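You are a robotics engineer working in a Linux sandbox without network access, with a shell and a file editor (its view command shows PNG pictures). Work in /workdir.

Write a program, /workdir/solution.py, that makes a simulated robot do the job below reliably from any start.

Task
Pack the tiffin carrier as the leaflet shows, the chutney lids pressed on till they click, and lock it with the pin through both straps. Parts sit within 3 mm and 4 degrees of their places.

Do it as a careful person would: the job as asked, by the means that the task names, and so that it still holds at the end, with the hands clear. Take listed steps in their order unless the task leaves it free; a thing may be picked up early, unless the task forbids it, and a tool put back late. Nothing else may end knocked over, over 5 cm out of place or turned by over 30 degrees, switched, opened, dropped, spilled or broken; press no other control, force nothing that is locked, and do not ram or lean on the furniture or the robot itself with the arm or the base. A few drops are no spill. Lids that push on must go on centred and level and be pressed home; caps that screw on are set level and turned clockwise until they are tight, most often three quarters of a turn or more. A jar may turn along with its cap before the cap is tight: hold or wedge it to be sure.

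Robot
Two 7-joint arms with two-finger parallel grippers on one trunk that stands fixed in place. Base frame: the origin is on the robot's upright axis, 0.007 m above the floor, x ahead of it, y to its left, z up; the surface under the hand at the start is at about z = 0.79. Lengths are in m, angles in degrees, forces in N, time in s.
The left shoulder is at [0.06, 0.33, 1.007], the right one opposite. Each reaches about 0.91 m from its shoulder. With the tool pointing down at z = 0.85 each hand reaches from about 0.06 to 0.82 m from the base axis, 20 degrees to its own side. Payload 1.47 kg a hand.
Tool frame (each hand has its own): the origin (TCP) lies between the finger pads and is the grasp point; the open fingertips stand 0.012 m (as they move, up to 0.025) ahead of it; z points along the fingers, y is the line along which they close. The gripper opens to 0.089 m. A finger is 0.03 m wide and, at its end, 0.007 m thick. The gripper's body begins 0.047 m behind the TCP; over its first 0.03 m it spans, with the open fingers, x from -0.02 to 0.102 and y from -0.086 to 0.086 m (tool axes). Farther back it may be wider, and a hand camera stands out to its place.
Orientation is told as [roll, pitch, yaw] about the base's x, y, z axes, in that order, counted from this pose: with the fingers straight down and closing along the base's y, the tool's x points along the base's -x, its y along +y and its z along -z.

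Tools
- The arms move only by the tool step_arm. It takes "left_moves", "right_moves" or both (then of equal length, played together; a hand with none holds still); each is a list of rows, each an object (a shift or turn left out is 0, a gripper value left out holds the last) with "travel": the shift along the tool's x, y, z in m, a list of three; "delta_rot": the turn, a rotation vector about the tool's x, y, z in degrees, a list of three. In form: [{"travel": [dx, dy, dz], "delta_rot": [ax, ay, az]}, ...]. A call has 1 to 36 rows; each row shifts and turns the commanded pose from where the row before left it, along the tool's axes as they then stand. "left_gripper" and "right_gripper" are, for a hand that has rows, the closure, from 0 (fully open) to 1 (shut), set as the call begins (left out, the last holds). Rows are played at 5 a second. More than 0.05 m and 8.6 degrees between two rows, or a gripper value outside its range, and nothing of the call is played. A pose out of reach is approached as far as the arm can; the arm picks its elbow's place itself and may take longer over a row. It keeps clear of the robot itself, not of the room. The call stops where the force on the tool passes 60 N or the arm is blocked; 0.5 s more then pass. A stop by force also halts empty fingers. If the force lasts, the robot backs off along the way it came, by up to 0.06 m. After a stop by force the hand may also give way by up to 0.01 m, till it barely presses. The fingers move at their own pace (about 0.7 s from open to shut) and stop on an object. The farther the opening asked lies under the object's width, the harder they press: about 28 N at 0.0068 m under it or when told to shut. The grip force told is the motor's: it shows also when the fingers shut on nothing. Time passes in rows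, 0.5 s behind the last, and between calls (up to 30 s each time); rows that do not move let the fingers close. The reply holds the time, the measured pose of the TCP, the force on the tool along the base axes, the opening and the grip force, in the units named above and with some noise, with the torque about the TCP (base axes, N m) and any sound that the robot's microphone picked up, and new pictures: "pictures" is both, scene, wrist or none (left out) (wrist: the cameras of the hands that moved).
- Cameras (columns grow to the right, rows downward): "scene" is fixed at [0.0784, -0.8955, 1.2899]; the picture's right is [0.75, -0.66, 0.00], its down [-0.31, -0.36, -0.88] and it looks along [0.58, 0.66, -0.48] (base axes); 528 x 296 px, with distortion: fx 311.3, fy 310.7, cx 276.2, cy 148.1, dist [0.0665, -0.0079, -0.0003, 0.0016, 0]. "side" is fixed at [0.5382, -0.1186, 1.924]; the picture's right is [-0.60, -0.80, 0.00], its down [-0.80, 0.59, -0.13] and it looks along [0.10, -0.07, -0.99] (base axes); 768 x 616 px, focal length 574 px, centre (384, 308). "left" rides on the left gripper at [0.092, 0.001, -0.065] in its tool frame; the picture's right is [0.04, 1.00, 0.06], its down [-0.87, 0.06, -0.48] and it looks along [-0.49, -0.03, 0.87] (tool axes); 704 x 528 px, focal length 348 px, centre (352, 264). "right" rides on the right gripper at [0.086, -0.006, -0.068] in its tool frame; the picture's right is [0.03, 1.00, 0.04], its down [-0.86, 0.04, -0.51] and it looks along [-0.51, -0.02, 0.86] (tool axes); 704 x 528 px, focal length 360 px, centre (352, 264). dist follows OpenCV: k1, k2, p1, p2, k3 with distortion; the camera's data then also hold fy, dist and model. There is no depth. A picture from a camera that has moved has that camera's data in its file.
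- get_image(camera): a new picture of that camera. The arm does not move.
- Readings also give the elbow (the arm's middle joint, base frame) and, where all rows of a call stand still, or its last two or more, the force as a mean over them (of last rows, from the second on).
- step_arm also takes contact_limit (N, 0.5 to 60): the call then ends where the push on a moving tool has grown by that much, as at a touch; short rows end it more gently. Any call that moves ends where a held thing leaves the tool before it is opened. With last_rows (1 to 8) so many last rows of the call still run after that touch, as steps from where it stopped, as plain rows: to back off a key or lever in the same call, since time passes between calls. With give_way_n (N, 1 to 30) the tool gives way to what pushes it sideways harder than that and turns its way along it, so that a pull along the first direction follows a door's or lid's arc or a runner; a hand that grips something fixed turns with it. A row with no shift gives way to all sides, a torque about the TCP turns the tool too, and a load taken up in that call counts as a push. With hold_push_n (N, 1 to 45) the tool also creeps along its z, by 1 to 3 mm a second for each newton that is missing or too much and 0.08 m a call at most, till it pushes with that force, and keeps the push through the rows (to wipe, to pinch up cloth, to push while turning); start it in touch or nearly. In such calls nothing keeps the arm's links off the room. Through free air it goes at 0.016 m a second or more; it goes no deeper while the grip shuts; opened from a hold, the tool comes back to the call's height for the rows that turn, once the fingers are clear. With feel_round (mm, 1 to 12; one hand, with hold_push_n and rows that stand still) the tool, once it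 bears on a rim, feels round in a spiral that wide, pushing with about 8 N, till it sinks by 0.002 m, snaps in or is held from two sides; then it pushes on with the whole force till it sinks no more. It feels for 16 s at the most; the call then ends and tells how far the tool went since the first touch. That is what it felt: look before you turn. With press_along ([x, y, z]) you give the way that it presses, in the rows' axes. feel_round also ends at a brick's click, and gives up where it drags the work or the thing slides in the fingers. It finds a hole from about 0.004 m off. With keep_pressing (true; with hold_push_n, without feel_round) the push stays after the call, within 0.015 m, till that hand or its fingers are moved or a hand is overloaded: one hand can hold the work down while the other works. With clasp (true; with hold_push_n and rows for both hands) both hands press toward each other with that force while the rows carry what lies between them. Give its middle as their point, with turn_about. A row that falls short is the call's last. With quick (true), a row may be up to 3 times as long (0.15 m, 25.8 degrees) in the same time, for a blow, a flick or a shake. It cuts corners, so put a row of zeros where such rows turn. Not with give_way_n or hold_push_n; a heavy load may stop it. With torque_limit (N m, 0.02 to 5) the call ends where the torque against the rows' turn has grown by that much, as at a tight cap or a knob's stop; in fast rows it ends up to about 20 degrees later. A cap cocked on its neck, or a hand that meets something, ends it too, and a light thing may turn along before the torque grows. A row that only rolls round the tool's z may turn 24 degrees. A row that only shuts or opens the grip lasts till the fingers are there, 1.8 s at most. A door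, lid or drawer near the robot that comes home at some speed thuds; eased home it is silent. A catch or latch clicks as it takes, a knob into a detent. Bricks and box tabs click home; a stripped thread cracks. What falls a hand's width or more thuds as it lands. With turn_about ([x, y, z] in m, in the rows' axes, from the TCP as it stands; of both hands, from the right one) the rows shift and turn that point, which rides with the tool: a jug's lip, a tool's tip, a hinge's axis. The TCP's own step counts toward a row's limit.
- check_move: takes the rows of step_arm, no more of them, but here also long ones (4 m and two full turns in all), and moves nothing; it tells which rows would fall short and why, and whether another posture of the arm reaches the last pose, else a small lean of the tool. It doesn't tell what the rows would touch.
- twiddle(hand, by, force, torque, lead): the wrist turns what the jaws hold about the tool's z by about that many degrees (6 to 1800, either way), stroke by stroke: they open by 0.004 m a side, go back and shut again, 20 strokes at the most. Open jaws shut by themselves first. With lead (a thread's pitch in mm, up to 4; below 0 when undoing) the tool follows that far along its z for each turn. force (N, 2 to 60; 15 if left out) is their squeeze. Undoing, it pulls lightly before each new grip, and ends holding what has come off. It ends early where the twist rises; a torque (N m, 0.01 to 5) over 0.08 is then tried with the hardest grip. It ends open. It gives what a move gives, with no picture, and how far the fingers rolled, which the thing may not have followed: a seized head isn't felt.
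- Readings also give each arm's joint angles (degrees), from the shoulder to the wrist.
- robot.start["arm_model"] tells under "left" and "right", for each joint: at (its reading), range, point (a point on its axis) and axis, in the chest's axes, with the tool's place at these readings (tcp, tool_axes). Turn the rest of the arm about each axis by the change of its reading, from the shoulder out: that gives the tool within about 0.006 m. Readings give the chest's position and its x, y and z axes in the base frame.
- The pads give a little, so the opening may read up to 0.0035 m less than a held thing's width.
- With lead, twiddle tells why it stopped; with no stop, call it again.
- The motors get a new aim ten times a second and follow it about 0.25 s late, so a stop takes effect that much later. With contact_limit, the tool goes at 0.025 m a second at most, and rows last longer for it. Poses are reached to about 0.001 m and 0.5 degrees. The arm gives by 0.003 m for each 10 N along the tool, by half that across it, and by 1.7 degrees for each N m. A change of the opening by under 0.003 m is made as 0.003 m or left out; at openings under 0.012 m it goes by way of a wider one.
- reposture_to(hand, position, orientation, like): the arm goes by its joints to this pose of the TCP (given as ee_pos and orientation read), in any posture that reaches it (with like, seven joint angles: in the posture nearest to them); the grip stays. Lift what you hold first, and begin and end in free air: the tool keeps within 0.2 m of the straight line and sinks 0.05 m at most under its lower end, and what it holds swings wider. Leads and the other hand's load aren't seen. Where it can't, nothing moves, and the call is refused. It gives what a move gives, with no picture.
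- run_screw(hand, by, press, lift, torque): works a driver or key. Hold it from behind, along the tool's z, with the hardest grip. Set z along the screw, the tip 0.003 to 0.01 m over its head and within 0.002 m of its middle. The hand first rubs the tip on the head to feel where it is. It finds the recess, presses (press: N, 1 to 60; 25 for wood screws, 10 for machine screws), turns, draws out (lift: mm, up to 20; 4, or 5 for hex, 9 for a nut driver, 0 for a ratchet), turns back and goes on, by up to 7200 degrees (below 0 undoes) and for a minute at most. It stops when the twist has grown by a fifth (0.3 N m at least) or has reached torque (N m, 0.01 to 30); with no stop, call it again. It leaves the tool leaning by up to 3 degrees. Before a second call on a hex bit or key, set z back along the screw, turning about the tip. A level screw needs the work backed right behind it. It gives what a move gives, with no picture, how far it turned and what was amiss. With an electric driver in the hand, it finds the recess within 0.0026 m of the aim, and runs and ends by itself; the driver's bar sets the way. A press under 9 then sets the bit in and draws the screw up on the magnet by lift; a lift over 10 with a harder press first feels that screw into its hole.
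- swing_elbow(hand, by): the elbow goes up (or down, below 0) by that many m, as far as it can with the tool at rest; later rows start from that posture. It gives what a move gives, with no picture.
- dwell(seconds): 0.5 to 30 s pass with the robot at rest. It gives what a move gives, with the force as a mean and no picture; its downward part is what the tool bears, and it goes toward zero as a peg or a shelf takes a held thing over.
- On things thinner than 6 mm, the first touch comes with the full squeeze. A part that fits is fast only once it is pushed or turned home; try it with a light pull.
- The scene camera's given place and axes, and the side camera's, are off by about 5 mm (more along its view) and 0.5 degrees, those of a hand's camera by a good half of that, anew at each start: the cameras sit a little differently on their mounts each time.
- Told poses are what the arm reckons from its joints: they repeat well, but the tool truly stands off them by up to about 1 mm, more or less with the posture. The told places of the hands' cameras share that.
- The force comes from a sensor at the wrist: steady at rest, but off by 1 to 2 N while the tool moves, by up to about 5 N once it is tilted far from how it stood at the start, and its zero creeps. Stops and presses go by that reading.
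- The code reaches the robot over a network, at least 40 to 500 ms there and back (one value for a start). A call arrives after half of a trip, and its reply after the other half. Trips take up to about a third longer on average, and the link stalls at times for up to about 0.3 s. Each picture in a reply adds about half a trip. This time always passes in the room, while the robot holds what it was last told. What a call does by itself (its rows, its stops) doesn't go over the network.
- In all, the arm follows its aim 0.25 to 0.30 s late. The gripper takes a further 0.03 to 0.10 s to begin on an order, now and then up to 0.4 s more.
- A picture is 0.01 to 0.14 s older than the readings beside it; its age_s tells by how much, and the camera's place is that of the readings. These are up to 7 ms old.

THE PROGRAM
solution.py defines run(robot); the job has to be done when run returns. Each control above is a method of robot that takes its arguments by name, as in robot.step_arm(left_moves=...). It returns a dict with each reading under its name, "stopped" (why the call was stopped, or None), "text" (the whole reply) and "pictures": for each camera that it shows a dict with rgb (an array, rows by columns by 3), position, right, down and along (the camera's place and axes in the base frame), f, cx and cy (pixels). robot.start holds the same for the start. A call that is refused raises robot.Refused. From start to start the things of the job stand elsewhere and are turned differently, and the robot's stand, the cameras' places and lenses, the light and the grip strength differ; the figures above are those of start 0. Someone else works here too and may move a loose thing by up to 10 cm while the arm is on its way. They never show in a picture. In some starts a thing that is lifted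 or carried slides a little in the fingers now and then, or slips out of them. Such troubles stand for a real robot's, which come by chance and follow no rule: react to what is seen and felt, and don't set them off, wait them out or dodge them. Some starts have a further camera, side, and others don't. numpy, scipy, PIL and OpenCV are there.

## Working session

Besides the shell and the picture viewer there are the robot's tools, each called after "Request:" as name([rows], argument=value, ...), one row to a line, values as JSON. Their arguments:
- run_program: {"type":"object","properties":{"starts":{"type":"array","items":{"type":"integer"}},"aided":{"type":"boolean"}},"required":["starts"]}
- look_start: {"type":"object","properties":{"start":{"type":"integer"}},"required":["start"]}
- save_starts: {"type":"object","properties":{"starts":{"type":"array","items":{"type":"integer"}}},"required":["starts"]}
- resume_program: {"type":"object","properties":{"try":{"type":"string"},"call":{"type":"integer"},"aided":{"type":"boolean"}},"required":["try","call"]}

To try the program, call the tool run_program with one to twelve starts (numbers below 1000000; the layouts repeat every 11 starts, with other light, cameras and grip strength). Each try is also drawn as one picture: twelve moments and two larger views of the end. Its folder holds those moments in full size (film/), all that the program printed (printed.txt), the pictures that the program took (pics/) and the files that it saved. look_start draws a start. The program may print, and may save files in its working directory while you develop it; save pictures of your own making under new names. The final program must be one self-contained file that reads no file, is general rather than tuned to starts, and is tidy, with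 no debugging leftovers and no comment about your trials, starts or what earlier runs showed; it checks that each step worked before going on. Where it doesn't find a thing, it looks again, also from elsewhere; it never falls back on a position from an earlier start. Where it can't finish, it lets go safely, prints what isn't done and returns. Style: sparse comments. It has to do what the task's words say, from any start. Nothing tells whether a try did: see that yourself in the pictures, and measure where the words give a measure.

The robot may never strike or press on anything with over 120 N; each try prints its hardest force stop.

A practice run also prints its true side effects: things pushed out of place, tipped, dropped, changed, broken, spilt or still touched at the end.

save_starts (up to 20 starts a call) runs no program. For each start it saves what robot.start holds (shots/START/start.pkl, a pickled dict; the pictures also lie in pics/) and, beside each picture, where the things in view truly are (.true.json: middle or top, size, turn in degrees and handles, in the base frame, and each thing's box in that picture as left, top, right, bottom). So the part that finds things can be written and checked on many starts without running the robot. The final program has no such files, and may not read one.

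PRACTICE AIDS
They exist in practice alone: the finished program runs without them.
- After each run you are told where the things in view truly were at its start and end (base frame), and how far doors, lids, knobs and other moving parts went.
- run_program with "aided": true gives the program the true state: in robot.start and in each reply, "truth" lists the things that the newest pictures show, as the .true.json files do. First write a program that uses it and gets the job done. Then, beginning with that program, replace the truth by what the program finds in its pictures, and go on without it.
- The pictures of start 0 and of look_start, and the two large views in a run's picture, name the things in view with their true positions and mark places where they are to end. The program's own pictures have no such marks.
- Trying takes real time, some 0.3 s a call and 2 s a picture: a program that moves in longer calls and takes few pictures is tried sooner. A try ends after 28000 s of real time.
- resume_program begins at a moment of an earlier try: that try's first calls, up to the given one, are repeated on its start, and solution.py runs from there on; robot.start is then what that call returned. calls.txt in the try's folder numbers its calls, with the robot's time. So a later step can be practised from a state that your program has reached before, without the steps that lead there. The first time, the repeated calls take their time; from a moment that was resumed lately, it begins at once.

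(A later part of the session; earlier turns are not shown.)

```bash
cd /workdir && cat src/h_job.py
```

```text
class Packer(Hands):
    """The leaflet's steps. Each may be begun again after a snag and goes on from what is packed."""

    def __init__(self, robot):
        super().__init__(robot)
        self.frame, self.slots, self.closed = None, {}, set()

    def packed(self, *kinds):
        return sorted((t for t in self.scene.things if t.packed and (t.kind in kinds or not kinds)), key=lambda t: t.p[2])

    def unpack(self, thing):
        thing.packed = False
        self.slots = {place: other for place, other in self.slots.items() if other is not thing}

    def spare(self, name):
        """The parts of this name that have no place yet; first any that fell into the carrier."""
        found = [t for t in self.scene.things if t.name == name and t not in self.slots.values()]
        if not found:
            raise Snag('no %s is to be seen' % name)
        return [t for t in found if t.packed] or found

    def missing(self, things):
        return PARTS - collections.Counter(t.name for t in {*things, *self.slots.values()})

    def look_round(self, attempt):
        """Finds the carrier and all the loose parts, from other places at each attempt."""
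        views = self.sweep(0.04 * (attempt % 3))
        if not self.calibrated:
            self.learn_cameras(views)
        if self.frame and len(self.packed()) == 1:
            self.frame.packed, self.frame = False, None
        if self.frame:
            self.find_carrier(views)
        known = [t for t in self.packed() if t is self.frame or t in self.slots.values()]
        self.scene.take_stock(views, self.missing(known), known)
        if self.frame:
            self.look_into()
            for name in self.missing(self.scene.things).elements():
                self.scene.things += self.search(name, views)
                self.scene.map_obstacles(views)

    def search(self, name, views):
        """Looks closely for a small thing that is not on the bare table: in the carrier, and on the other things."""
        top, size = self.top(), self.scene.scale
        if name == 'pin' and top.kind == 'lid':
            pin = Thing('pin', top.p, size)
            return [pin] * self.sight_pin(pin, 40)
        if not name.endswith(SMALL):
            return []
        glimpsed = self.scene.spot_askew(views, name, self.scene.z, Grid(2 * MM, high=(0.92, 0.95)))[:3]
        for spot in [top] * (top.kind == 'tin') + glimpsed + [t for t in self.scene.all('tin') if not t.packed]:
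            arm = min(self.arms, key=lambda a: norm(a.shoulder - spot.p))
            self.withdraw(self.other(arm))
            closer = [self.view_of(arm, spot.outline_points(), unit(0.3 * heading(a) - UP), 0.19 * size) for a in (0, 120, 240)]
            floor = top.p[2] if spot is top else self.scene.z
            for thing in self.scene.spot_askew(closer, name, floor, Grid(1.5 * MM, spot.p[:2] - 0.11, spot.p[:2] + 0.11)):
                thing.packed = bool(top.footprint_distance(thing.p) < 0)
                return [thing]
        return []

    def top(self):
        return self.packed('frame', 'tin', 'lid')[-1]

    def carrier_points(self):
        top = self.top()
        radius, height = PROFILE[top.kind][0]
        straps = [[x * STRAP_OUT, y * STRAP_HALF, z] for x in (-1, 1) for y in (-1, 1) for z in (HOLE_HEIGHT, STRAP_TOP)]
        return np.r_[top.world(heading(np.arange(0, 360, 20)) * radius + UP * height), self.frame.world(straps)]

    def shift_carrier(self, shift, yaw=0.0):
        centre, spin = self.frame.p, turn(UP * yaw)
        for thing in self.packed():
            thing.p, thing.R = centre + shift + spin @ (thing.p - centre), spin @ thing.R

    def resight(self, thing, view):
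        """A packed part seen from a new posture shows how the whole carrier lies for that posture."""
        before = thing.p
        super().resight(thing, view)
        if thing.packed and norm(thing.p - before) < 3 * MM:
            shift, thing.p = thing.p - before, before
            self.shift_carrier(shift)

    def find_carrier(self, views):
        top, frame = self.top(), copy.copy(self.frame)
        found = [t for t in self.scene.spot(views, top.kind, height=frame.local(top.p)[2]) if norm(t.p - top.p) < 0.15]
        if not found:
            raise Snag('the carrier is not to be seen')
        self.shift_carrier(found[0].p - top.p)
        frame.p = self.frame.p
        frame.spin(views, frame.yaw + np.arange(-60, 61, 2.0))
        self.shift_carrier(0, wrap(frame.yaw - self.frame.yaw))

    def locate_carrier(self, view, most=0.015):
        top = copy.copy(self.top())
        if not self.refit(top, view) or norm(top.p - self.top().p) > most:
            raise Snag('the carrier is not where it was')
        self.shift_carrier(top.p - self.top().p)
        self.top().R = top.R

    def look_down(self, arm, also=np.zeros((0, 3)), beside=None):
        """Measures the carrier from straight above, where its straps stand out against the table."""
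        if not beside:
            self.withdraw(self.other(arm))
        view = self.view_of(arm, np.r_[self.carrier_points(), also], -UP, 0.19 * self.scene.scale, beside)
        self.locate_carrier(view)
        twins = [copy.copy(self.frame) for _ in range(13)]
        for twin, yaw in zip(twins, np.linspace(-9, 9, 13)):
            twin.p, twin.R = self.top().p * FLAT + UP * twin.p[2], turn(UP * yaw) @ twin.R
            twin.seek([view], 3)
            twin.fit([view], 2, (4, 4, 0), (0, 0, 4))
        twin = max(twins, key=lambda t: t.contrast([view])[0] - (norm((t.p - self.top().p) * FLAT) / (7 * MM)) ** 2)
        if twin.contrast([view])[0] < 0.3:
            raise Snag('the carrier has turned')
        self.frame.p, self.frame.R = twin.p, twin.R
        return view

    def look_into(self):
        """Takes note of where the things in the open tin lie now."""
        view = self.look_down(self.nearest_arm())
        for thing in self.packed(*SMALL):
            if thing.p[2] > self.top().p[2]:
                thing.sight(view)

    def place_at(self, point, yaw=0):
        """Tells a place in the carrier as that was last seen; places in a tin share its play in the frame."""
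        def place():
            tins = [t for t in self.packed('tin') if 2 < point[2] - self.frame.local(t.p)[2] < 30]
            play = sum((t.p - self.frame.p) * FLAT for t in tins)
            return self.frame.world(point) + play / 2, self.frame.R @ turn(UP * yaw)
        return place

    def take_for(self, things, place, rise, lift=0.012):
        """Picks one of the things up so that it can go to the place; returns the arm and the load's goal."""
        arms = self.arms[1:] if things[0].kind == 'pin' else self.arms
        for relay in (not things[0].packed, False):
            for thing in sorted(things, key=lambda t: norm(t.p - self.frame.p)):
                goals = alike(thing.kind, *place())
                plan = self.planner.choose(arms, thing, goals, rise)
                if plan:
                    # Between the straps, a tin or the lid cannot be swung round.
                    nearest = max(goals, key=lambda pose: np.trace(pose[1].T @ plan[2][1]))
                    axes = place()[1].T @ (nearest if thing.packed and thing.kind in ('tin', 'lid') else plan[3])[1]
                    return self.pick(thing, plan, lift), lambda: (place()[0], place()[1] @ axes)
            if not relay:
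                self.ease_out(things[0], place()[:1] if things[0] in self.slots.values() else ())
                raise Snag('the %s was hemmed in' % things[0].kind)
            self.set_aside(things[0], self.frame.p)

    def fetch(self, things, place, rise):
        """Brings one of the things to hover `rise` above its place."""
        arm, goal = self.take_for(things, place, rise)
        self.unpack(arm.load)
        axes = [arm.putting(*goal())[1]]
        self.travel(arm, *self.planner.viewpoint(arm, self.carrier_points(), axes, -UP, 0.14 * self.scene.scale))
        self.locate_carrier(self.check_load(arm), 0.006 if self.frame.filled else 0.015)
        self.travel(arm, *arm.putting(*goal(), rise))
        self.check_load(arm)
        arm.go(*arm.putting(*goal(), rise))
        return arm, goal

    def seat(self, arm, goal):
        """Lowers a tin or the lid into its seat, edging away from whatever holds it up, and centres it."""
        p, R = goal()
        aside = play = ([t for t in self.packed('frame', 'tin') if t is not arm.load][-1].p - p) * FLAT / 2
        for _ in range(7):
            arm.play([], rest=2)
            force, moment = arm.force, arm.moment
            if self.lower(arm, p + aside, R) > 2 * MM:
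                arm.shift(-UP * 5 * MM, rest=2, pressing=True)
                contact = arm.p + np.cross(UP, arm.moment - moment) / max((arm.force - force)[2], 1)
                aside = aside + unit((arm.load.p - contact) * FLAT) * 1.1 * MM
                arm.shift(UP * 5 * MM)
            if arm.p[2] - arm.putting(p, R)[0][2] <= 2 * MM:
                arm.shift(-play)
                return
            arm.shift(UP * 4 * MM)
            self.check_load(arm)
            arm.go(*arm.putting(p + aside, R, arm.load.p[2] - p[2]))
        raise Snag('the %s does not go home' % arm.load.kind)

    def leave(self, arm, goal):
        """Lets go of a part that is now packed."""
        thing, pose = arm.load, goal()
        self.let_go(arm)
        (thing.p, thing.R), thing.packed = pose, True
        if thing.kind in ('tin', 'lid'):
            self.frame.filled = self.frame.local(thing.p)[2] + PROFILE[thing.kind][0][1]
        if thing.kind in ('cap', 'idli'):
            thing.cue = 'any'
        return thing

    def nearest_arm(self):
        return min(self.arms, key=lambda a: norm(a.p - self.frame.p))

    def in_place(self, thing, place, within):
        """Looks whether a packed part sits level and within so many mm of its place."""
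        arm = self.nearest_arm()
        view = self.look_down(arm)
        if thing.kind in ('tin', 'lid'):
            twin = copy.copy(thing)
            slant = self.view_of(arm, self.carrier_points(), unit(-UP - unit(arm.R[:, 0] * FLAT)), 0.19 * self.scene.scale)
            twin.fit([view, slant], 3, (6, 6, 6), (8, 8, 0))
            if norm(swing(UP, twin.R[:, 2])) > {'tin': 1.7, 'lid': 2.5}[thing.kind]:
                return False
        elif not thing.sight(view):
            self.unpack(thing)
            raise Snag('the %s is not in the carrier' % thing.name)
        askew = thing.kind == 'lid' and abs(wrap(thing.yaw - self.frame.yaw - 90, 180)) > within
        return not askew and norm((thing.p - place()[0]) * FLAT) < within * MM

    def pack(self, name, point, rise=55, within=1.4):
        """Puts a part in its place and corrects it till it is seen to sit there."""
        place = self.place_at(point, 90 * (name == 'lid'))
        for attempt in range(5):
            thing = self.slots.get(tuple(point))
            if not thing:
                arm, goal = self.fetch(self.spare(name), place, rise * self.scene.scale * MM)
            elif self.in_place(thing, place, min(within + 0.25 * attempt, 2.6)):
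                return
            else:
                arm, goal = self.take_for([thing], place, 0.008, 0.006)
                if name != 'lid' and norm(turn_of(goal()[1] @ thing.R.T)) > 16:
                    self.travel(arm, *arm.putting(*goal(), 0.008))
            if name in ('tin', 'lid'):
                self.seat(arm, goal)
            else:
                self.set_down(arm, *goal())
            self.slots[tuple(point)] = self.leave(arm, goal)
        raise Snag('the %s does not stay in its place' % name)

    def pack_idlis(self):
        # Tall straps leave the hand little room at the two front places, so there these are filled first.
        order = -1 if STRAP_TOP * self.scene.scale > 128 else 1
        points = [place + UP * (TIN_FEET[0] + TIN_FLOOR) for place in IDLI_PLACES[::order]]
        for point in points:
            self.pack('idli', point, within=1.9 if tuple(point) in self.slots else 1.4)
        for point in points[:2]:
            self.pack('idli', point, within=1.9)

    def bring_frame(self):
        """Stands the frame where both hands reach it, its straps left and right."""
        if self.frame:
            return
        frame = self.spare('frame')[0]
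        site, yaw, in_the_way = self.planner.work_site(self.arms, frame)
        if norm(site - frame.p) > 0.03 or abs(wrap(yaw - frame.yaw)) > 10:
            for thing in in_the_way:
                self.set_aside(thing, site)
            if not self.move(frame, [(site, turn(UP * yaw))]):
                raise Snag('the frame cannot be got at')
        self.frame, frame.packed = frame, True

    @staticmethod
    def press(arm):
        """Presses straight down till something clicks in, making up for how the arm gives, and eases off the same way."""
        p, R, way, arm.heard = arm.p, arm.R, [arm.aim], ''
        step = -(UP + 0.2 * heading(arm.azimuth(p, R))) * 3 * MM
        while not (arm.clicked and arm.p[2] < p[2] - 0.9 * MM) and arm.force[2] < HARDEST_PRESS and norm(arm.p - p) < 6 * MM:
            drift = (p - arm.p + 0.15 * MM * arm.force) * FLAT
            way.append((arm.aim[0] + step + drift, R @ arm.R.T @ arm.aim[1]))
            if arm.play(way[-1:], pressing=True):
                return
        arm.play(way[::-1], pressing=True)

    def set_cap(self, pot):
        """Lays a cap on a pot so that its skirt goes over the rim; one that nowhere sinks on is upside down."""
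        mm = self.scene.scale * MM
        arm, goal = self.fetch(self.spare('cap'), lambda: (pot.p + UP * CAP_FOOT * mm, self.frame.R), 0.075)
        pot.fit([arm.view], 3, (8, 8, 0))
        for aside in (0 * X, X, -X, Y, -Y, 2 * X, -2 * X):
            p, R = goal()
            if self.lower(arm, p + arm.R @ aside * FLAT * 1.1 * MM, R) < 4.3 * mm:
                return self.leave(arm, goal)
            arm.shift(UP * 4 * MM)
            self.check_load(arm)
        self.turn_over(arm, self.frame.p)
        raise Snag('the cap did not go on the %s' % pot.name)

    def press_cap(self, cap, pot):
        """Presses the middle of a cap, if it is seen to sit centred, with the shut fingertips; tells whether it is home."""
        arm = self.nearest_arm()
        if not cap.sight(self.look_down(arm)) or norm((cap.p - pot.p) * FLAT) > 5 * MM:
            return False
        p = cap.world(UP * CAP_TOP) + UP * tip_length(0)
        axes = [hand_axes(bearing(p - arm.shoulder) + side) for side in (-90, 90)]
        self.travel(arm, p + UP * 0.015, max(axes, key=lambda R: self.planner.gap(p, R, 0, [cap])), 0)
        arm.go(p - UP * 6 * MM, step=2 * MM, contact_limit=2.5)
        self.press(arm)
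        home = arm.clicked or abs(arm.p[2] - p[2]) < 1.3 * MM
        arm.shift(UP * 0.04)
        return home

    def cap_pot(self, name):
        foot = POT_PLACES[name] + UP * (TIN_FEET[1] + TIN_FLOOR)
        point = foot + UP * CAP_FOOT
        if name not in self.closed:
            if tuple(point) not in self.slots:
                for cap in [t for t in self.spare('cap') if t.cue == 'any']:
                    self.set_aside(cap, self.frame.p)
                    cap.packed, cap.cue = False, 'solid'
                self.pack(name, foot, within=1.9)
                self.slots[tuple(point)] = self.set_cap(self.slots[tuple(foot)])
            cap, pot = self.slots[tuple(point)], self.slots[tuple(foot)]
            if not self.press_cap(cap, pot) and not self.press_cap(cap, pot):
                self.unpack(cap)
                raise Snag('the cap of the %s does not click' % name)
            # From here on the cap stands for the closed pot.
            self.scene.things.remove(pot)
            self.closed.add(name)
        self.pack('cap', point, within=1.5)

    def check_upper_tin(self):
        self.pack('tin', UP * TIN_FEET[1], within=1.9)
        for name in POT_PLACES:
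            self.cap_pot(name)

    def pin_place(self, out=0.0, sag=HOLE_PLAY):
        return self.frame.world([STRAP_OUT + PIN_GAP + PIN_HEAD + out, 0, HOLE_HEIGHT - sag]), self.frame.R

    def pin_out(self, pin):
        return self.frame.local(pin.p)[0] - (STRAP_OUT + PIN_GAP + PIN_HEAD)

    def watch_pin(self, arm):
        """Measures how the pin stands to the straps, with the free hand's camera till the other is over the carrier."""
        pin, watcher = arm.load, self.other(arm)
        if self.pin_out(pin) < 40:
            self.locate_carrier(self.check_load(arm))
            return
        shaft = pin.world([X * x for x in np.linspace(-PIN_TIP, -90, 8)])
        above = self.look_down(watcher, shaft, arm)
        if self.pin_out(pin) > 125:
            aslant = self.view_of(watcher, shaft, self.frame.R @ unit(np.array([0.6, 1, -0.9])), 0.2 * self.scene.scale, arm)
            if pin.fit([above, aslant], 8, (3, 2, 2), (0, 6, 1), (pin.p, pin.R)) < 0.3:
                raise Snag('the pin is not to be seen in the hand')
            arm.take(pin)
        self.withdraw(watcher)

    def slide(self, arm, out, aside=0 * X, slant=0 * X):
        """Moves the pin along the line of the holes, in short stretches, till it is `out` mm from home or meets something."""
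        start = self.pin_out(arm.load)
        for k, stop in enumerate(np.linspace(start, out, 2 + int(abs(out - start) / 23))):
            p, R = self.pin_place(stop, 0)
            if arm.go(*arm.putting(p + R @ aside, R @ turn(slant)), step=4 * MM, contact_limit=2 if k and out < start else 8):
                return

    def thread(self, arm):
        """Slides the pin through the straps by stages, giving way where it rubs and feeling round where its tip meets one."""
        slants, goal = collections.deque([0 * Y, 0 * Y, Y, -Y, UP, -UP]), math.inf
        free, aside = arm.force, np.zeros(3)
        for _ in range(16):
            rub = (arm.force - free) @ self.frame.R * [0, 1, 1]
            self.watch_pin(arm)
            out = self.pin_out(arm.load)
            if abs(out) < 1.2:
                return
            if norm(rub) > 1:
                aside = np.clip(aside + unit(rub) * 0.8 * MM, -2.5 * MM, 2.5 * MM)
            elif out > goal + 3:
                self.slide(arm, out + 9, aside, slants[0])
                slants.rotate(-1)
            goal = next((stage for stage in PIN_STAGES if stage < out - 3), 0)
            self.slide(arm, goal, aside, slants[0])
        raise Snag('the pin does not go through')

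    def sight_pin(self, pin, farthest):
        """Looks for the pin in the straps, up to so many mm from home; tells whether it is there."""
        ends = [self.pin_place(out)[0] for out in (-PIN_TIP - 6, farthest + PIN_HEAD)]
        view, found = self.look_down(self.nearest_arm(), np.array(ends * 6)), []
        for out, yaw in itertools.product(np.arange(-4, farthest + 12, 4), (0, -1.2, 1.2)):
            twin = copy.copy(pin)
            twin.p, twin.R, twin.packed = self.pin_place(out)[0], turn(UP * yaw) @ self.frame.R, True
            found.append((twin.fit([view], 3, (8, 8, 0), (0, 0, 4)), twin))
        share, twin = max(found, key=lambda f: f[0])
        pin.p, pin.R, pin.packed = twin.p, twin.R, share > 0.45
        return pin.packed

    def lock(self):
        pin = self.spare('pin')[0]
        if not pin.packed:
            arm, _ = self.take_for([pin], self.pin_place, 0)
            self.travel(arm, *arm.putting(*self.pin_place(PIN_CLEAR, 0)))
            try:
                self.thread(arm)
            except Snag:
                self.slide(arm, PIN_CLEAR + 10)
                raise
            self.leave(arm, self.pin_place)
        for attempt in range(4):
            if not self.sight_pin(pin, self.pin_out(pin)):
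                raise Snag('the pin is not in the carrier')
            miss = self.pin_out(pin) * pin.scale * MM
            if abs(miss) < (1.4 + 0.3 * attempt) * MM:
                return
            arm, _ = self.take_for([pin], self.pin_place, 0, 0)
            if miss > 6 * MM:
                self.thread(arm)
            else:
                arm.shift(-miss * self.frame.R[:, 0], step=2 * MM, contact_limit=4)
            self.leave(arm, self.pin_place)
        raise Snag('the pin does not stay in its place')

    def steps(self):
        yield 'the frame', self.bring_frame
        yield 'the lower tin', functools.partial(self.pack, 'tin', UP * TIN_FEET[0], 118, 1.6)
        yield 'the idlis', self.pack_idlis
        yield 'the upper tin', functools.partial(self.pack, 'tin', UP * TIN_FEET[1], 79, 1.6)
        for name, point in POT_PLACES.items():
            yield 'the ' + name, functools.partial(self.pack, name, point + UP * (TIN_FEET[1] + TIN_FLOOR))
        for name in POT_PLACES:
            yield 'the lid of the ' + name, functools.partial(self.cap_pot, name)
        yield 'the check of the pots', self.check_upper_tin
        yield 'the lid', functools.partial(self.pack, 'lid', UP * LID_FOOT, 38, 1.6)
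        yield 'the pin', self.lock


def run(robot):
    job = Packer(robot)
    to_do = collections.deque(job.steps())
    # A fit that has nothing to go on raises ValueError.
    trouble = Snag, robot.Refused, ValueError
    for attempt in range(MOST_SNAGS):
        try:
            job.free_hands()
            job.look_round(attempt)
            job.bring_frame()
            while to_do:
                to_do[0][1]()
                to_do.popleft()
            break
        except trouble as snag:
            print('Snag:', snag)
    try:
        job.free_hands()
    except trouble as snag:
        print('The hands could not be taken clear:', snag)
    print('Not done: ' + ', '.join(name for name, _ in to_do) if to_do else 'The carrier is packed and locked.')
```

```bash
cd /workdir && cat src/g_hands.py; head -c 900 shots/0/pics/000_side.true.json; cat dev/build.sh; cat dev/dbg.py
```

```text
# Where the leaflet puts things, in mm at scale 1: x runs to the right-hand strap, y away from the reader.
TIN_FEET, TIN_FLOOR, LID_FOOT, CAP_FOOT = (4.5, 44.6), 3.6, 85.0, 17.1
IDLI_PLACES = [heading(a) * 28 for a in (90, 210, 330)]
POT_PLACES = {'red pot': Y * 26.5, 'green pot': -Y * 26.5}
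# The gap behind the pin's head; how far out the pin is before the first strap, in it, before the second and in that.
PIN_GAP, PIN_CLEAR, PIN_STAGES = 3.7, 153, (131, 22, 7)
HARDEST_PRESS = 51
MOST_SNAGS = 16
FREE_HEIGHT, MOST_WOUND = 1.14, 70
PARTS = collections.Counter({'frame': 1, 'tin': 2, 'lid': 1, 'dish': 1, 'red pot': 1, 'green pot': 1, 'cap': 2, 'pin': 1, 'idli': 3})
SMALL = 'idli', 'pot', 'cap'
# How a load may shift (mm) and turn (degrees): along the pads, across them and upward. Pots and the pin mirror too much for that.
PLAY = {'tin': ((2, 0.15, 2), (1, 0.5, 0.1)), 'frame': ((4, 1, 8), (3, 6, 2)), 'lid': ((2, 0.7, 8), (5, 5, 0.5)),
        'cap': ((0.3, 0.15, 2), (0, 0.2, 0)), 'idli': ((0.3, 0.15, 2), (0, 0.2, 0))}
SURVEY = ((0.44, 0.52, 1.22, 0, 46), (0.66, 0.38, 1.2, 0, 24), (0.62, 0.06, 1.2, -15, 27), (0.45, 0.16, 1.22, -10, 46))


class Hands:
    """Looking, picking up and putting down."""

    def __init__(self, robot):
        readings = dict(robot.start)
        self.arms = [Arm(robot, readings, name) for name in ('left', 'right')]
        self.scene = Scene()
        self.planner = Planner(self.scene)
        self.calibrated = False

    def other(self, arm):
        return self.arms[arm is self.arms[0]]

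    @staticmethod
    def rest_pose(arm):
        return np.array([0.40, 0.46 * arm.side, 1.22]), hand_axes(15 * arm.side, 20)

    def travel(self, arm, p, R, width=None):
        for _ in range(2):
            if self.scene.things:
                stopped = arm.play(self.planner.route(arm, p, R, arm.width if width is None else width), width)
            else:
                stopped = arm.go(p, R, width=width)
            if stopped:
                raise Snag('the %s arm was stopped: %s' % (arm.name, stopped))
            if norm(arm.p - p) < 0.012:
                return
        raise Snag('the %s arm does not reach' % arm.name)

    def withdraw(self, arm):
        """Takes an arm to its rest pose; from high up it can go by its joints, should one of them be at its end."""
        p, R = self.rest_pose(arm)
        try:
            if norm(arm.p - p) > 0.02:
                self.travel(arm, p, R)
        except Snag:
            if arm.p[2] < FREE_HEIGHT:
                raise
        if arm.wound > 12 or norm(arm.p - p) > 0.02:
            arm.unwind(p, R)

    def approach(self, arm, p, R, width=None):
        """Takes an empty hand to a pose, anew from its rest pose if the shoulder winds up on the way."""
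        self.travel(arm, p, R, width)
        if arm.wound > MOST_WOUND:
            self.withdraw(arm)
            self.travel(arm, p, R, width)

    def get_ready(self):
        for arm in self.arms:
            arm.play([(arm.p * FLAT + UP * max(FREE_HEIGHT, arm.p[2]), arm.R)])
        for arm in sorted(self.arms, key=lambda a: -a.side * a.p[1]):
            arm.unwind(*self.rest_pose(arm))

    def sweep(self, offset=0.0):
        """Pictures of the whole table from both hands."""
        views = []
        for arm in self.arms:
            self.withdraw(self.other(arm))
            for x, y, z, facing, lean in SURVEY:
                R = hand_axes(facing * arm.side, lean)
                self.travel(arm, arm.within_reach(np.array([x - offset, (y + offset) * arm.side, z]), R), R, 0.014)
                views.append(arm.look())
            arm.lens.learn_table(views[-len(SURVEY):])
        return views

    def learn_cameras(self, views):
        """Finds how the cameras truly sit, by looking at the rims from all sides."""
        rings = carrier_rings(views)
        self.scene.gauge(rings)
        self.scene.take_stock(views, PARTS, [])
        closer = []
        for arm in self.arms[::-1]:
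            self.withdraw(self.other(arm))
            ring = min(rings, key=lambda r: norm(r.p - arm.shoulder))
            rim = ring.world(heading(np.arange(0, 360, 15)) * 59)
            for facing, lean in ((-130, -5), (-45, 30), (50, 0), (135, 25)):
                axes = [hand_axes(bearing(ring.p - arm.shoulder) + facing, lean - less) for less in (0, 15, 30)]
                self.travel(arm, *self.planner.viewpoint(arm, rim, axes, axes[0] @ unit(UP - 0.4 * X), 0.27), OPEN)
                closer.append(arm.look())
        calibrate(views + closer, rings)
        self.scene.gauge(rings)
        for arm in self.arms:
            arm.aim = arm.p, arm.R
        self.calibrated = True

    def view_of(self, arm, points, direction=-UP, distance=0.22, beside=None):
        """Moves the arm's camera to where it sees the points, keeping off the arm `beside`, and looks."""
        toward = bearing(points.mean(0) - arm.shoulder)
        axes = [arm.R] + [hand_axes(toward + a, lean) for a in range(-150, 151, 30) for lean in (-20, 0, 15, 30, 45)]
        self.approach(arm, *self.planner.viewpoint(arm, points, axes, direction, distance, beside))
        view = arm.look()
        for box in finger_boxes(beside.width) + HAND_BOXES if beside else []:
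            view.paint(view.clear, corners(box) @ beside.R.T + beside.p, 0, 4)
        return view

    @staticmethod
    def refit(thing, view):
        """Corrects the place of a thing that should be about where it was last seen."""
        found = []
        for span in (3, 14):
            twin = copy.copy(thing)
            twin.seek([view], span)
            share = twin.fit([view], 3, twist=(0, 0, 10 * (thing.kind in BOXES)))
            if 0.15 < share < 0.5:
                # Where the table is not behind it, its outline is an edge all the same.
                twin.cue = 'any'
                share = min(twin.fit([view], 1.2, (1, 1, 0)) - 0.1, 0.5)
            found.append((share, twin))
        share, twin = max(found, key=lambda f: f[0])
        if share >= 0.5:
            thing.p, thing.R = twin.p, twin.R
        return share >= 0.5

    def resight(self, thing, view):
        if not self.refit(thing, view):
            raise Snag('the %s is not where it was' % thing.kind)

    def pick(self, thing, plan, lift=0.012):
        arm, grasp, (_, axes), _ = plan
        axes = thing.R.T @ axes
        opening = grasp.width + SPARE[thing.kind][thing.packed] * MM
        self.withdraw(self.other(arm))

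        def pose(rise=0.0):
            return thing.p + thing.R @ axes @ grasp.p + UP * rise, thing.R @ axes @ grasp.R

        rise = 0.11 if thing.kind in ('tin', 'lid') else 0.08
        p, R = pose(rise)
        self.approach(arm, arm.within_reach(p - R[:, 1] * R[2, 1] * rise, R), R, opening)
        self.resight(thing, arm.look())
        self.travel(arm, *pose(min(thing.hull[:, 2].max(), 0.035) + 0.01))
        if copy.copy(thing).fit([arm.look()], 2, (3, 3, 0)) < 0.25:
            raise Snag('the %s is not where it was' % thing.kind)
        if thing.kind == 'pin':
            self.refit(thing, arm.view)
        if arm.go(*pose(), contact_limit=3) and arm.p[2] > pose()[0][2] + 2.5 * MM:
            raise Snag('the fingers met something at the %s' % thing.kind)
        if thing.kind == 'idli':
            arm.grip(grasp.width - 3 * MM)
            if arm.squeeze < 2:
                arm.grip(grasp.width + 2 * MM)
                arm.grip(grasp.width - 4 * MM)
            held = arm.squeeze > 0.8
        else:
            arm.grip(grasp.width - 6 * MM if thing.kind == 'pot' else 0)
            held = arm.squeeze > 5 and -min(4 * MM, 0.6 * grasp.width) < arm.width - grasp.width < 3 * MM
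        if not held:
            arm.grip(opening)
            raise Snag('the fingers missed the %s' % thing.kind)
        thing.p, thing.R = thing.p + arm.R[:, 1] * (arm.R[:, 1] @ (arm.p - pose()[0])), thing.R @ axes
        arm.take(thing)
        arm.shift(UP * lift)
        return arm

    @staticmethod
    def check_load(arm):
        """Looks at how the load sits in the fingers; returns the view, with the load masked."""
        view, load = arm.look(), arm.load
        across = unit(arm.R[:, 1] * FLAT)
        about = arm.p + arm.R[:, 2] * 0.018, np.transpose([np.cross(across, UP), across, UP])
        found = [(0.4, load)]
        for k in range(4 * (load.kind in PLAY)):
            twin = copy.copy(load)
            twin.p, twin.cue = load.p - UP * 3 * k * MM, 'any'
            found.append((twin.fit([view], 3, *PLAY[load.kind], about) - 0.03 * min(k, 2), twin))
        best = max(found, key=lambda f: f[0])[1]
        if best is load and load.kind == 'cap':
            raise Snag('the cap is not to be seen between the fingertips')
        load.p, load.R = best.p, best.R
        arm.take(load)
        view.hide(load)
        return view

    @staticmethod
    def lower(arm, p, R):
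        """Lets the load down to a pose till it bears; returns how far above that it stopped."""
        kind = arm.load.kind
        limit = 4 if kind in ('tin', 'lid', 'frame') else 2.5
        p, R = arm.putting(p, R)
        near = p + UP * {'cap': 11, 'idli': 4, 'pot': 4}.get(kind, 8) * arm.load.scale * MM
        if arm.p[2] < near[2] + 2 * MM or not arm.go(near, R, contact_limit=limit):
            arm.go(near, R)
            arm.go(p - UP * (0.5 if kind == 'idli' else 7) * MM, R, step=2 * MM, contact_limit=limit)
        return arm.p[2] - p[2]

    @staticmethod
    def let_go(arm):
        load, arm.load = arm.load, None
        arm.grip(grasps_of(load)[0].width + SPARE[load.kind][1] * MM)
        arm.go(arm.within_reach(arm.p + UP * 0.045, arm.R), step=0.015)

    def set_down(self, arm, p, R):
        """Lowers the load onto a flat place; one that lands early may have slid in the fingers."""
        for _ in range(3):
            if self.lower(arm, p, R) < {'cap': 9, 'pot': 15, 'pin': 15}.get(arm.load.kind, 3) * MM:
                return
            self.check_load(arm)
            if arm.load.outline_points()[:, 2].min() - p[2] < 4 * MM:
                return
            arm.shift(UP * 8 * MM)
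        raise Snag('something is under the %s' % arm.load.kind)

    def put_down(self, arm, pose):
        thing = arm.load
        self.travel(arm, *arm.putting(*pose, 0.03))
        self.check_load(arm)
        self.set_down(arm, *pose)
        self.let_go(arm)
        thing.p, thing.R = pose

    def move(self, thing, poses):
        """Takes a thing to one of these poses, if a hand can."""
        plan = self.planner.choose(self.arms, thing, poses, 0.03)
        if plan:
            self.put_down(self.pick(thing, plan), plan[3])
        return bool(plan)

    def set_aside(self, thing, avoid):
        """Puts a thing where it is out of the way and easy to take; food stays in its dish."""
        dishes = [dish for dish in self.scene.all('dish') if dish.footprint_distance(thing.p) < 0]
        if dishes:
            poses = alike(thing.kind, dishes[0].p * FLAT + UP * thing.p[2], thing.R)
        else:
            poses = self.planner.free_poses(self.arms, thing, avoid)
        if not self.move(thing, poses):
            self.ease_out(thing)
            raise Snag('the %s was hemmed in' % thing.kind)

    def ease_out(self, thing, goals=()):
        """Draws a small thing to a goal, or else away from what hems it in, with the fingertips resting lightly on its top."""
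        if thing.kind not in SMALL:
            raise Snag('the %s cannot be got at' % thing.kind)
        (_, radius, top), angles = RINGS[thing.kind][-1], np.arange(0, 360, 15)
        rim = thing.world(heading(angles) * radius + UP * top)
        ways = [(goal - thing.p) * FLAT for goal in goals] or heading(angles) * 10 * thing.scale * MM
        way = max(ways, key=lambda w: self.scene.clearance(rim + w, [thing]).min())
        width = grasps_of(thing)[0].width - 9 * MM if thing.kind == 'pot' else 0
        p = rim.mean(0) + unit(way) * 5 * MM + UP * tip_length(width)
        options = [(min(arm.slack(p, R), self.planner.gap(p, R, width, [thing])) - abs(arm.twist(p, R)) / 40 * MM, arm, R)
                   for arm in self.arms for R in map(hand_axes, angles) if abs(arm.twist(p, R)) < 158]
        room, arm, R = max(options, key=lambda o: o[0])
        if room < -4 * MM:
            raise Snag('the %s cannot be got at' % thing.kind)
        self.withdraw(self.other(arm))
        self.approach(arm, p + UP * 8 * MM, R, width)
        if not arm.go(p - UP * 6 * MM, step=0.6 * MM, contact_limit=1.5):
            raise Snag('the %s is not where it was' % thing.kind)
        arm.shift(way, step=MM, hold_push_n=3)
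        arm.shift(UP * 0.04)
        thing.p = thing.p + way

    def turn_over(self, giver, avoid):
        """Passes a cap to the other hand, fingertips to fingertips, which lays it on the table the other way up."""
        cap, taker = giver.load, self.other(giver)
        grasp, (come, leave), across = grasps_of(cap)[0], SPARE['cap'], Y * giver.side
        axes = hand_axes(-90 * giver.side, 90) @ giver.hold[1]
        self.travel(giver, *giver.putting(X * 0.56 + UP * (self.scene.z + 0.28), turn(swing(axes[:, 2], across)) @ axes))
        R = hand_axes(0, 0, 90 * giver.side)
        pose = cap.world(UP * CAP_TOP), R @ grasp.R.T
        p = pose[0] + pose[1] @ grasp.p
        self.scene.things.remove(cap)
        self.travel(taker, p - 0.06 * across, R, grasp.width + come * MM)
        taker.go(p, contact_limit=3)
        taker.grip(0)
        if taker.width < grasp.width - 4 * MM or norm(taker.p - p) > 4 * MM:
            taker.grip(grasp.width + come * MM)
            taker.shift(-0.1 * across)
            raise Snag('the other hand missed the cap')
        giver.load, (cap.p, cap.R) = None, pose
        taker.take(cap)
        taker.origin = giver.origin
        giver.grip(grasp.width + come * MM)
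        giver.shift(0.1 * across)
        self.withdraw(giver)
        place = self.planner.best_pose(taker, cap, grasp, self.planner.free_poses([taker], cap, avoid), leave, 0.03)[1]
        if not place:
            raise Snag('there is no room for the cap')
        self.put_down(taker, place)

    def free_hands(self):
        """Puts back what the hands still hold and takes them clear of the table."""
        if not self.scene.things:
            self.get_ready()
            return
        for arm in sorted(self.arms, key=lambda a: a.holding):
            load = arm.load
            with contextlib.suppress(Snag):
                if arm.holding and not load.packed:
                    self.put_down(arm, arm.origin)
            if arm.holding:
                arm.go(arm.p * FLAT + UP * self.scene.z, contact_limit=3)
            if arm.load:
                self.let_go(arm)
            if load and load.packed:
                load.p, load.R = arm.origin
            arm.go(arm.within_reach(arm.p * FLAT + UP * max(arm.p[2], self.scene.z + 0.2), arm.R))
            self.withdraw(arm)
{"time_s": 0.0, "things": [{"name": "tiffin frame", "centre": [0.745, -0.217, 0.861], "size": [0.166, 0.153, 0.143], "yaw": -119.0, "tilt": 0, "foot_top_z": [0.79, 0.933], "box": [306, 226, 402, 303]}, {"name": "tiffin tin", "centre": [0.858, -0.017, 0.819], "size": [0.153, 0.153, 0.058], "yaw": 169.0, "tilt": 0, "foot_top_z": [0.79, 0.848], "box": [195, 233, 281, 316]}, {"name": "tiffin tin", "centre": [0.539, -0.267, 0.819], "size": [0.153, 0.153, 0.058], "yaw": 173.0, "tilt": 0, "foot_top_z": [0.79, 0.848], "box": [401, 289, 484, 371]}, {"name": "idli", "centre": [0.719, 0.178, 0.807], "size": [0.057, 0.057, 0.026], "yaw": -27.0, "tilt": 0, "foot_top_z": [0.794, 0.82], "box": [183, 380, 214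, 410]}, {"name": "idli", "centre": [0.656, 0.229, 0.807], "size": [0.057, 0.057, 0.026], "yaw": 150.0, "tilt": 0, "foot_top_z": [0.794, 0.82], "box": [180, 423, 211, 454]}, {"name": "idli", "centre#!/bin/sh
cd /workdir; cat src/[a-h]_*.py dev/dbg.py dev/dbg2.py > solution.py; for l in "$@"; do echo "$l" >> solution.py; done; python -m pyflakes solution.py 2>/dev/null | head; python -m py_compile solution.py


import pickle as _pk, time as _time
_log = open('log.txt', 'w'); _n = [0, 0]
np.set_printoptions(precision=4, suppress=True, linewidth=200)
def LOG(*a): print(*a, file=_log, flush=True)
_look, _play, _note = Arm.look, Arm.play, Arm.note
def _dlook(self):
    v = _look(self); d = dict(self.readings['pictures'][self.name])
    v.truth = self.readings.get('truth'); v.name = 'v%03d' % _n[0]; _n[0] += 1
    d.update(truth=v.truth, hand=self.name, p=self.p, R=self.R, w=self.width, err=self.lens.error.copy(), lens=dict(vars(self.lens)))
    d['rgb'] = cv2.imencode('.png', d['rgb'])[1]
    _pk.dump(d, open(v.name + '.pkl', 'wb')); LOG('  [%d] look' % _n[1], v.name, self.name)
    return v
def _dnote(self, reply):
    _n[1] += 1; _note(self, reply)
    odd = {k: v for k, v in reply.items() if not k.startswith(('left_', 'right_', 'chest', 'stopped')) and 'joints allow' not in k and 'so far' not in k and k not in ('text', 't', 'truth', 'pictures', 'heard')}
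    if odd: LOG('  ODD', odd, reply[self.name + '_joint angles'])
def _dplay(self, poses, width=None, rest=0, *a, **o):
    h0 = self.heard; r = 'RAISED'
    try:
        r = _play(self, poses, width, rest, *a, **o); return r
    finally:
        e = 'err %s %.1f' % (((self.p - poses[-1][0]) * 1e3).round(1), norm(turn_of(self.R @ poses[-1][1].T))) if poses else ''
        if 'pictures' not in o or r: LOG('  [%d] t%.0f %s n%d' % (_n[1], self.readings['t'], self.name[0], len(poses)), self.p, e, 'F', self.force.round(1), 'M', self.moment, 'w %.1f/%.1f' % (self.width * 1e3, self.squeeze), 'q7 ' + ','.join('%.0f' % q for q in self.readings[self.name + '_joint angles']), o.get('contact_limit', ''), 'TOUCH' if 'changed by as much' in (r or '') else (r or '')[:90], self.heard[len(h0):])
        if poses and not r and norm(self.p - poses[-1][0]) > .012 and not o.get('pressing'): LOG('  SHORT', self.readings['text'][:300].replace('\n', ' | '), self.readings[self.name + '_joint angles'])
Arm.look, Arm.play, Arm.note = _dlook, _dplay, _dnote
_unw = Arm.unwind
def _dunw(self, p, R):
    q = self.readings[self.name + '_joint angles']; _unw(self, p, R); LOG('  [%d] UNWIND' % _n[1], self.name, round(q[0]))
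Arm.unwind = _dunw
```

```bash
cd /workdir && cat src/a_geom.py src/b_view.py
```

```text
"""Packs and locks a tiffin carrier with two arms, guided by the hand cameras and by touch."""
import collections
import contextlib
import copy
import functools
import itertools
import math

import cv2
import numpy as np
from scipy import ndimage
from scipy.spatial.transform import Rotation

MM = 0.001
X, Y, UP = np.eye(3)
FLAT = np.array([1.0, 1.0, 0.0])
DOWN = np.diag([-1.0, 1.0, -1.0])
OPEN = 0.0889
# The gripper's body, the camera and the wrist as boxes in the tool frame.
HAND_BOXES = list(np.array([((-25, -50, -77), (25, 50, -47)), ((62, -32, -110), (118, 32, -48)), ((-38, -52, -150), (38, 52, -77)),
                            ((-55, -20, -125), (75, 20, -82)), ((-45, -45, -290), (45, 45, -150))]) * MM)


def norm(v):
    return np.linalg.norm(v, axis=-1)


def unit(v):
    return v / np.maximum(norm(v), 1e-12)[..., None]


def turn(vector):
    return Rotation.from_rotvec(np.array(vector, float), degrees=True).as_matrix()


def turn_of(R):
    return Rotation.from_matrix(R).as_rotvec(degrees=True)


def heading(angle):
    a = np.radians(angle)
    return np.stack([np.cos(a), np.sin(a), 0 * a], -1)


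def bearing(v):
    return math.degrees(math.atan2(v[1], v[0]))


def wrap(angle, period=360):
    return (angle + period / 2) % period - period / 2


def swing(a, b):
    """The shortest rotation vector that takes direction a to direction b."""
    axis = np.cross(a, b)
    return unit(axis) * math.degrees(math.atan2(norm(axis), a @ b))


def hand_axes(facing, lean=0.0, side=0.0):
    """Tool axes with the camera toward `facing`; a lean swings the fingertips that way."""
    return turn(UP * (facing + 180)) @ DOWN @ turn(X * side) @ turn(Y * lean)


def tip_length(width):
    """How far the fingertips stand ahead of the TCP."""
    return math.sqrt(0.055 ** 2 - (width / 2 - 0.009) ** 2) - 0.030


def finger_boxes(width):
    """The fingers as (low corner, high corner) boxes in the tool frame."""
    steps = [(15, 7, 0, 38), (8, 13, 7, 44), (13, 13, 38, 70), (9, 44, 69, 95)]
    steps += [(9, up - 27, up, up + 5) for up in range(44, 69, 5)]
    boxes = []
    for half, thick, near, far in steps:
        for side in (-1, 1):
            ys = sorted((side * width / 2, side * (width / 2 + thick * MM)))
            tip = tip_length(width)
            boxes.append(np.array([[-half * MM, ys[0], tip - far * MM], [half * MM, ys[1], tip - near * MM]]))
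    return boxes


def corners(box):
    return np.array(list(itertools.product(*np.transpose(box))))


@functools.lru_cache(maxsize=None)
def hand_points(width_mm, spacing):
    """Points on the hand in the tool frame, and the least gap that each must keep."""
    points, gaps = [], []
    for k, box in enumerate(finger_boxes(width_mm * MM) + HAND_BOXES):
        step = spacing * (1 if k < 19 else 2)
        grid = np.meshgrid(*(np.linspace(a, b, 2 + int((b - a) / step)) for a, b in box.T))
        cloud = np.stack(grid, -1).reshape(-1, 3)
        points.append(cloud[((cloud == box[0])[:, :2].any(1)) | (cloud == box[1]).any(1)])
        gaps.append(np.full(len(points[-1]), 0.5 * MM if k < 4 else 2.5 * MM))
    return np.concatenate(points), np.concatenate(gaps)


def warmth(rgb):
    return np.log((rgb[..., 0] + 8) / (rgb[..., 2] + 8))


def redness(rgb):
    return np.clip(np.log((rgb[..., 0] + 8) / (rgb[..., 1] + 8)) * 2.5 - 0.6, 0, 1)


def greenness(rgb):
    over_blue = np.log((rgb[..., 1] + 8) / (rgb[..., 2] + 8))
    over_red = np.log((rgb[..., 1] + 8) / (rgb[..., 0] + 8))
    return np.clip(np.minimum(over_blue * 3 - 0.7, over_red * 8 + 1), 0, 1)


def sample(image, uv):
    flat = uv.reshape(-1, uv.shape[-2], 2).astype(np.float32)
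    out = cv2.remap(image, flat[..., 0], flat[..., 1], cv2.INTER_LINEAR)
    return out.reshape(uv.shape[:-1] + image.shape[2:])


class Lens:
    """What is learnt about one hand camera: how the table looks in it and how far its told pose is off."""

    def __init__(self):
        # The shift and turn on its bracket, then the shift of the whole hand.
        self.error = np.zeros(9)
        self.table, self.light = -0.4, 105.0

    def learn_table(self, views):
        pixels = np.concatenate([v.rgb[::6, ::6].reshape(-1, 3) for v in views])
        bluish = (pixels[:, 2] > pixels[:, 0] + 6) & (pixels[:, 2] > 55) & (pixels[:, 0] < 150)
        if bluish.any():
            self.table, self.light = float(np.median(warmth(pixels[bluish]))), float(np.median(pixels[bluish, 2]))

    def solid(self, rgb):
        """1 where a colour is not the table's, its shadow's or its mirror image's."""
        return np.clip((warmth(rgb) - self.table - 0.14) / 0.22, 0, 1)

    def dark(self, rgb):
        return np.clip((0.68 - np.maximum(rgb[..., 1], rgb[..., 2]) / self.light) / 0.25, 0, 1)


class View:
    def __init__(self, picture, lens, p, R, width):
        rgb = picture['rgb']
        self.f = picture['f']
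        self.centre = np.array([picture['cx'], picture['cy']]) - 0.5
        if 'dist' in picture:
            K = np.array([[self.f, 0, self.centre[0]], [0, self.f, self.centre[1]], [0, 0, 1]])
            told = K + np.diag([0, picture['fy'] - self.f, 0])
            rgb = cv2.undistort(rgb, told, np.array(picture['dist'], float), None, K)
        self.rgb = cv2.GaussianBlur(rgb.astype(np.float32), (0, 0), 0.7)
        self.told_eye = np.array(picture['position'], float)
        self.told_axes = np.array([picture['right'], picture['down'], picture['along']], float).T
        self.lens, self.told_p, self.R, self.width = lens, p - lens.error[6:], R, width
        self.refresh()

    def refresh(self):
        shift, spin, offset = self.lens.error.reshape(3, 3)
        self.p, self.eye = self.told_p + offset, self.told_eye + self.told_axes @ shift + offset
        self.axes = self.told_axes @ turn(np.degrees(spin))
        self.clear = np.zeros(self.rgb.shape[:2], np.float32)
        self.clear[2:-2, 2:-2] = 1
        for box in finger_boxes(self.width):
            self.paint(self.clear, corners(box) @ self.R.T + self.p, 0, 6 if self.lens.error.any() else 22)

    def project(self, points):
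        local = (points - self.eye) @ self.axes
        return self.centre + self.f * local[..., :2] / np.maximum(local[..., 2:], 0.01)

    def ray(self, uv):
        uv = (np.asarray(uv, float) - self.centre) / self.f
        return np.concatenate([uv, np.ones_like(uv[..., :1])], -1) @ self.axes.T

    def lift(self, point, z):
        """Where the sight line through a point passes the height z."""
        return self.eye + (point - self.eye) * (z - self.eye[2]) / (point[..., 2:] - self.eye[2])

    def paint(self, image, points, value, grow=0):
        hull = cv2.convexHull(np.clip(self.project(points), -9000, 9000).round().astype(np.int32))
        cv2.fillConvexPoly(image, hull, value)
        if grow:
            cv2.polylines(image, [hull], True, value, 2 * grow)

    def hide(self, thing):
        self.paint(self.clear, thing.outline_points(), 0, 4)

    def cue(self, name):
        """The colour mix that falls across such an edge, and the test for its inner side."""
        return {
            'solid': ((1, 0, -math.exp(self.lens.table - 0.1)), self.lens.solid),
            'red': ((1, -1.1, 0), redness),
            'green': ((0, 1, -1.1), greenness),
            'dark': ((0, -0.3, -0.7), lambda rgb: -1.7 * np.log(rgb[..., 2] + 6)),
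            'on leaf': ((0, -0.25, 1), lambda rgb: (1 - greenness(rgb)) * (1 - self.lens.dark(rgb))),
        }[name]

    def differ(self, inner, outer, cue):
        a, b = sample(self.rgb, inner), sample(self.rgb, outer)
        if cue in ('any', 'bright'):
            return np.clip((norm(a - b) - 4) / 25, 0, 1)
        inside = self.cue(cue)[1]
        return np.clip(inside(a) - inside(b), -1, 1)

    def edges(self, uv, normal, reach, cue):
        """Along each normal, the offset of the best edge within reach and how good it is."""
        t = np.arange(-math.ceil(reach) - 4, math.ceil(reach) + 4.1, 0.5)
        rgb = sample(self.rgb, uv[:, None] + t[:, None] * normal[:, None])
        fall = -ndimage.gaussian_filter1d(rgb, 1.6, axis=1, order=1) * 2
        if cue in ('any', 'bright', 'dim'):
            strength, quality, clear = {'any': norm(fall) / 1.7, 'bright': fall.mean(-1), 'dim': -fall.mean(-1)}[cue], 1.0, 6
        else:
            mix, inside = self.cue(cue)
            strength, level, clear = fall @ np.array(mix), inside(rgb), 1.5
            quality = np.clip(np.maximum(np.roll(level, 3, 1), np.roll(level, 6, 1)) - np.roll(level, -7, 1), 0, 1)
        before, after = np.roll(strength, 1, 1), np.roll(strength, -1, 1)
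        peak = (strength > before) & (strength >= after) & (strength > 0.6) & (abs(t) <= reach)
        score = peak * quality * strength / (abs(strength) + clear)
        at = np.arange(len(uv)), np.argmax(score * np.exp(-0.6 * (t / reach) ** 2), 1)
        bend = np.minimum(before[at] - 2 * strength[at] + after[at], -1e-6)
        return t[at[1]] + np.clip(0.25 * (before[at] - after[at]) / bend, -0.5, 0.5), score[at]


class Grid:
    """A map of the space in front of the robot; rows run along x."""

    def __init__(self, cell, low=(0.2, -0.95), high=(1.2, 0.95)):
        self.cell, self.low = cell, np.array(low)
        self.xy = np.stack(np.meshgrid(*(np.arange(a, b, cell) for a, b in zip(low, high)), indexing='ij'), -1)

    def points(self, z):
        return np.concatenate([self.xy, np.full(self.xy.shape[:2] + (1,), z)], -1)

    def read(self, image, points):
        index = np.clip(np.round((points[..., :2] - self.low) / self.cell), 0, np.array(image.shape) - 1).astype(int)
        return image[index[..., 0], index[..., 1]]


def disc_peaks(views, cue, radii, z, grid, least):
    """Level discs at height z in the views taken together, as (centre, radius, score), best first."""
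    maps = np.zeros((3,) + grid.xy.shape[:2], np.float32)
    for view in views:
        uv = view.project(grid.points(z))
        level = view.rgb.mean(-1) if cue == 'any' else view.cue(cue)[1](view.rgb)
        gx, gy = np.gradient(cv2.GaussianBlur(sample(level, uv), (0, 0), 0.9))
        if cue == 'any':
            # With their angles doubled, rising and falling edges count alike.
            gx, gy = np.array([gy ** 2 - gx ** 2, -2 * gx * gy]) * 0.29 / (gx ** 2 + gy ** 2 + 9)
        seen = cv2.erode((sample(view.clear, uv) > 0.99).astype(np.float32), np.ones((3, 3)))
        maps += np.array([gx, gy, np.ones_like(seen)]) * seen
    scores = []
    for r in np.array(radii) / grid.cell:
        dx, dy = np.mgrid[-int(r + 3):int(r + 4), -int(r + 3):int(r + 4)]
        ring = np.clip(1.3 - abs(np.hypot(dx, dy) - r), 0, 1)
        out = ((dx + 1j * dy) / r) ** (2 if cue == 'any' else 1)
        gx, gy, seen = (cv2.filter2D(m, -1, ring * k / ring.sum()) for m, k in zip(maps, (out.real, out.imag, 1)))
        scores.append(-(gx + gy) / np.maximum(seen, 0.7) / 0.29)
    best, which = np.max(scores, 0), np.argmax(scores, 0)
    peaks = np.argwhere((best > least) & (best == cv2.dilate(best, np.ones((15, 15)))))
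    return sorted(((np.r_[grid.xy[i, j], z], radii[which[i, j]], best[i, j]) for i, j in peaks), key=lambda d: -d[2])


def rings_in(views, radii, z):
    """Level rings that several views agree on, as (centre, radius, support), best first."""
    found = [disc_peaks([v], 'solid', radii, z, Grid(2.5 * MM), 0.5) for v in views]
    guesses = []
    for a, b in itertools.combinations(range(len(views)), 2):
        for (ca, _, _), (cb, _, _) in itertools.product(found[a], found[b]):
            drift = views[a].lift(ca, z + 1) - views[b].lift(cb, z + 1) - (ca - cb)
            rise = -(ca - cb) @ drift / max(drift @ drift, 1e-9)
            if norm(drift) < 0.2 or abs(rise) > 0.25 or norm(ca - cb + rise * drift) > 0.02:
                continue
            centre = (views[a].lift(ca, z + rise) + views[b].lift(cb, z + rise)) / 2
            same = [((k, i), r * (1 - rise / (v.eye[2] - z)), score) for k, v in enumerate(views)
                    for i, (c, r, score) in enumerate(found[k]) if norm(v.lift(c, z + rise) - centre) < 0.012]
            radius = np.median([r for _, r, _ in same])
            same = [m for m in same if abs(m[1] - radius) < 1.5 * MM + 0.03 * radius]
            if len(same) > 1:
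                guesses.append((sum(m[2] for m in same), centre, radius, {m[0] for m in same}))
    rings, used = [], set()
    for support, centre, radius, members in sorted(guesses, key=lambda g: -g[0]):
        if not members & used and all(norm(centre - c) > 0.02 for c, _, _ in rings):
            used |= members
            rings.append((centre, radius, support))
    return rings
```

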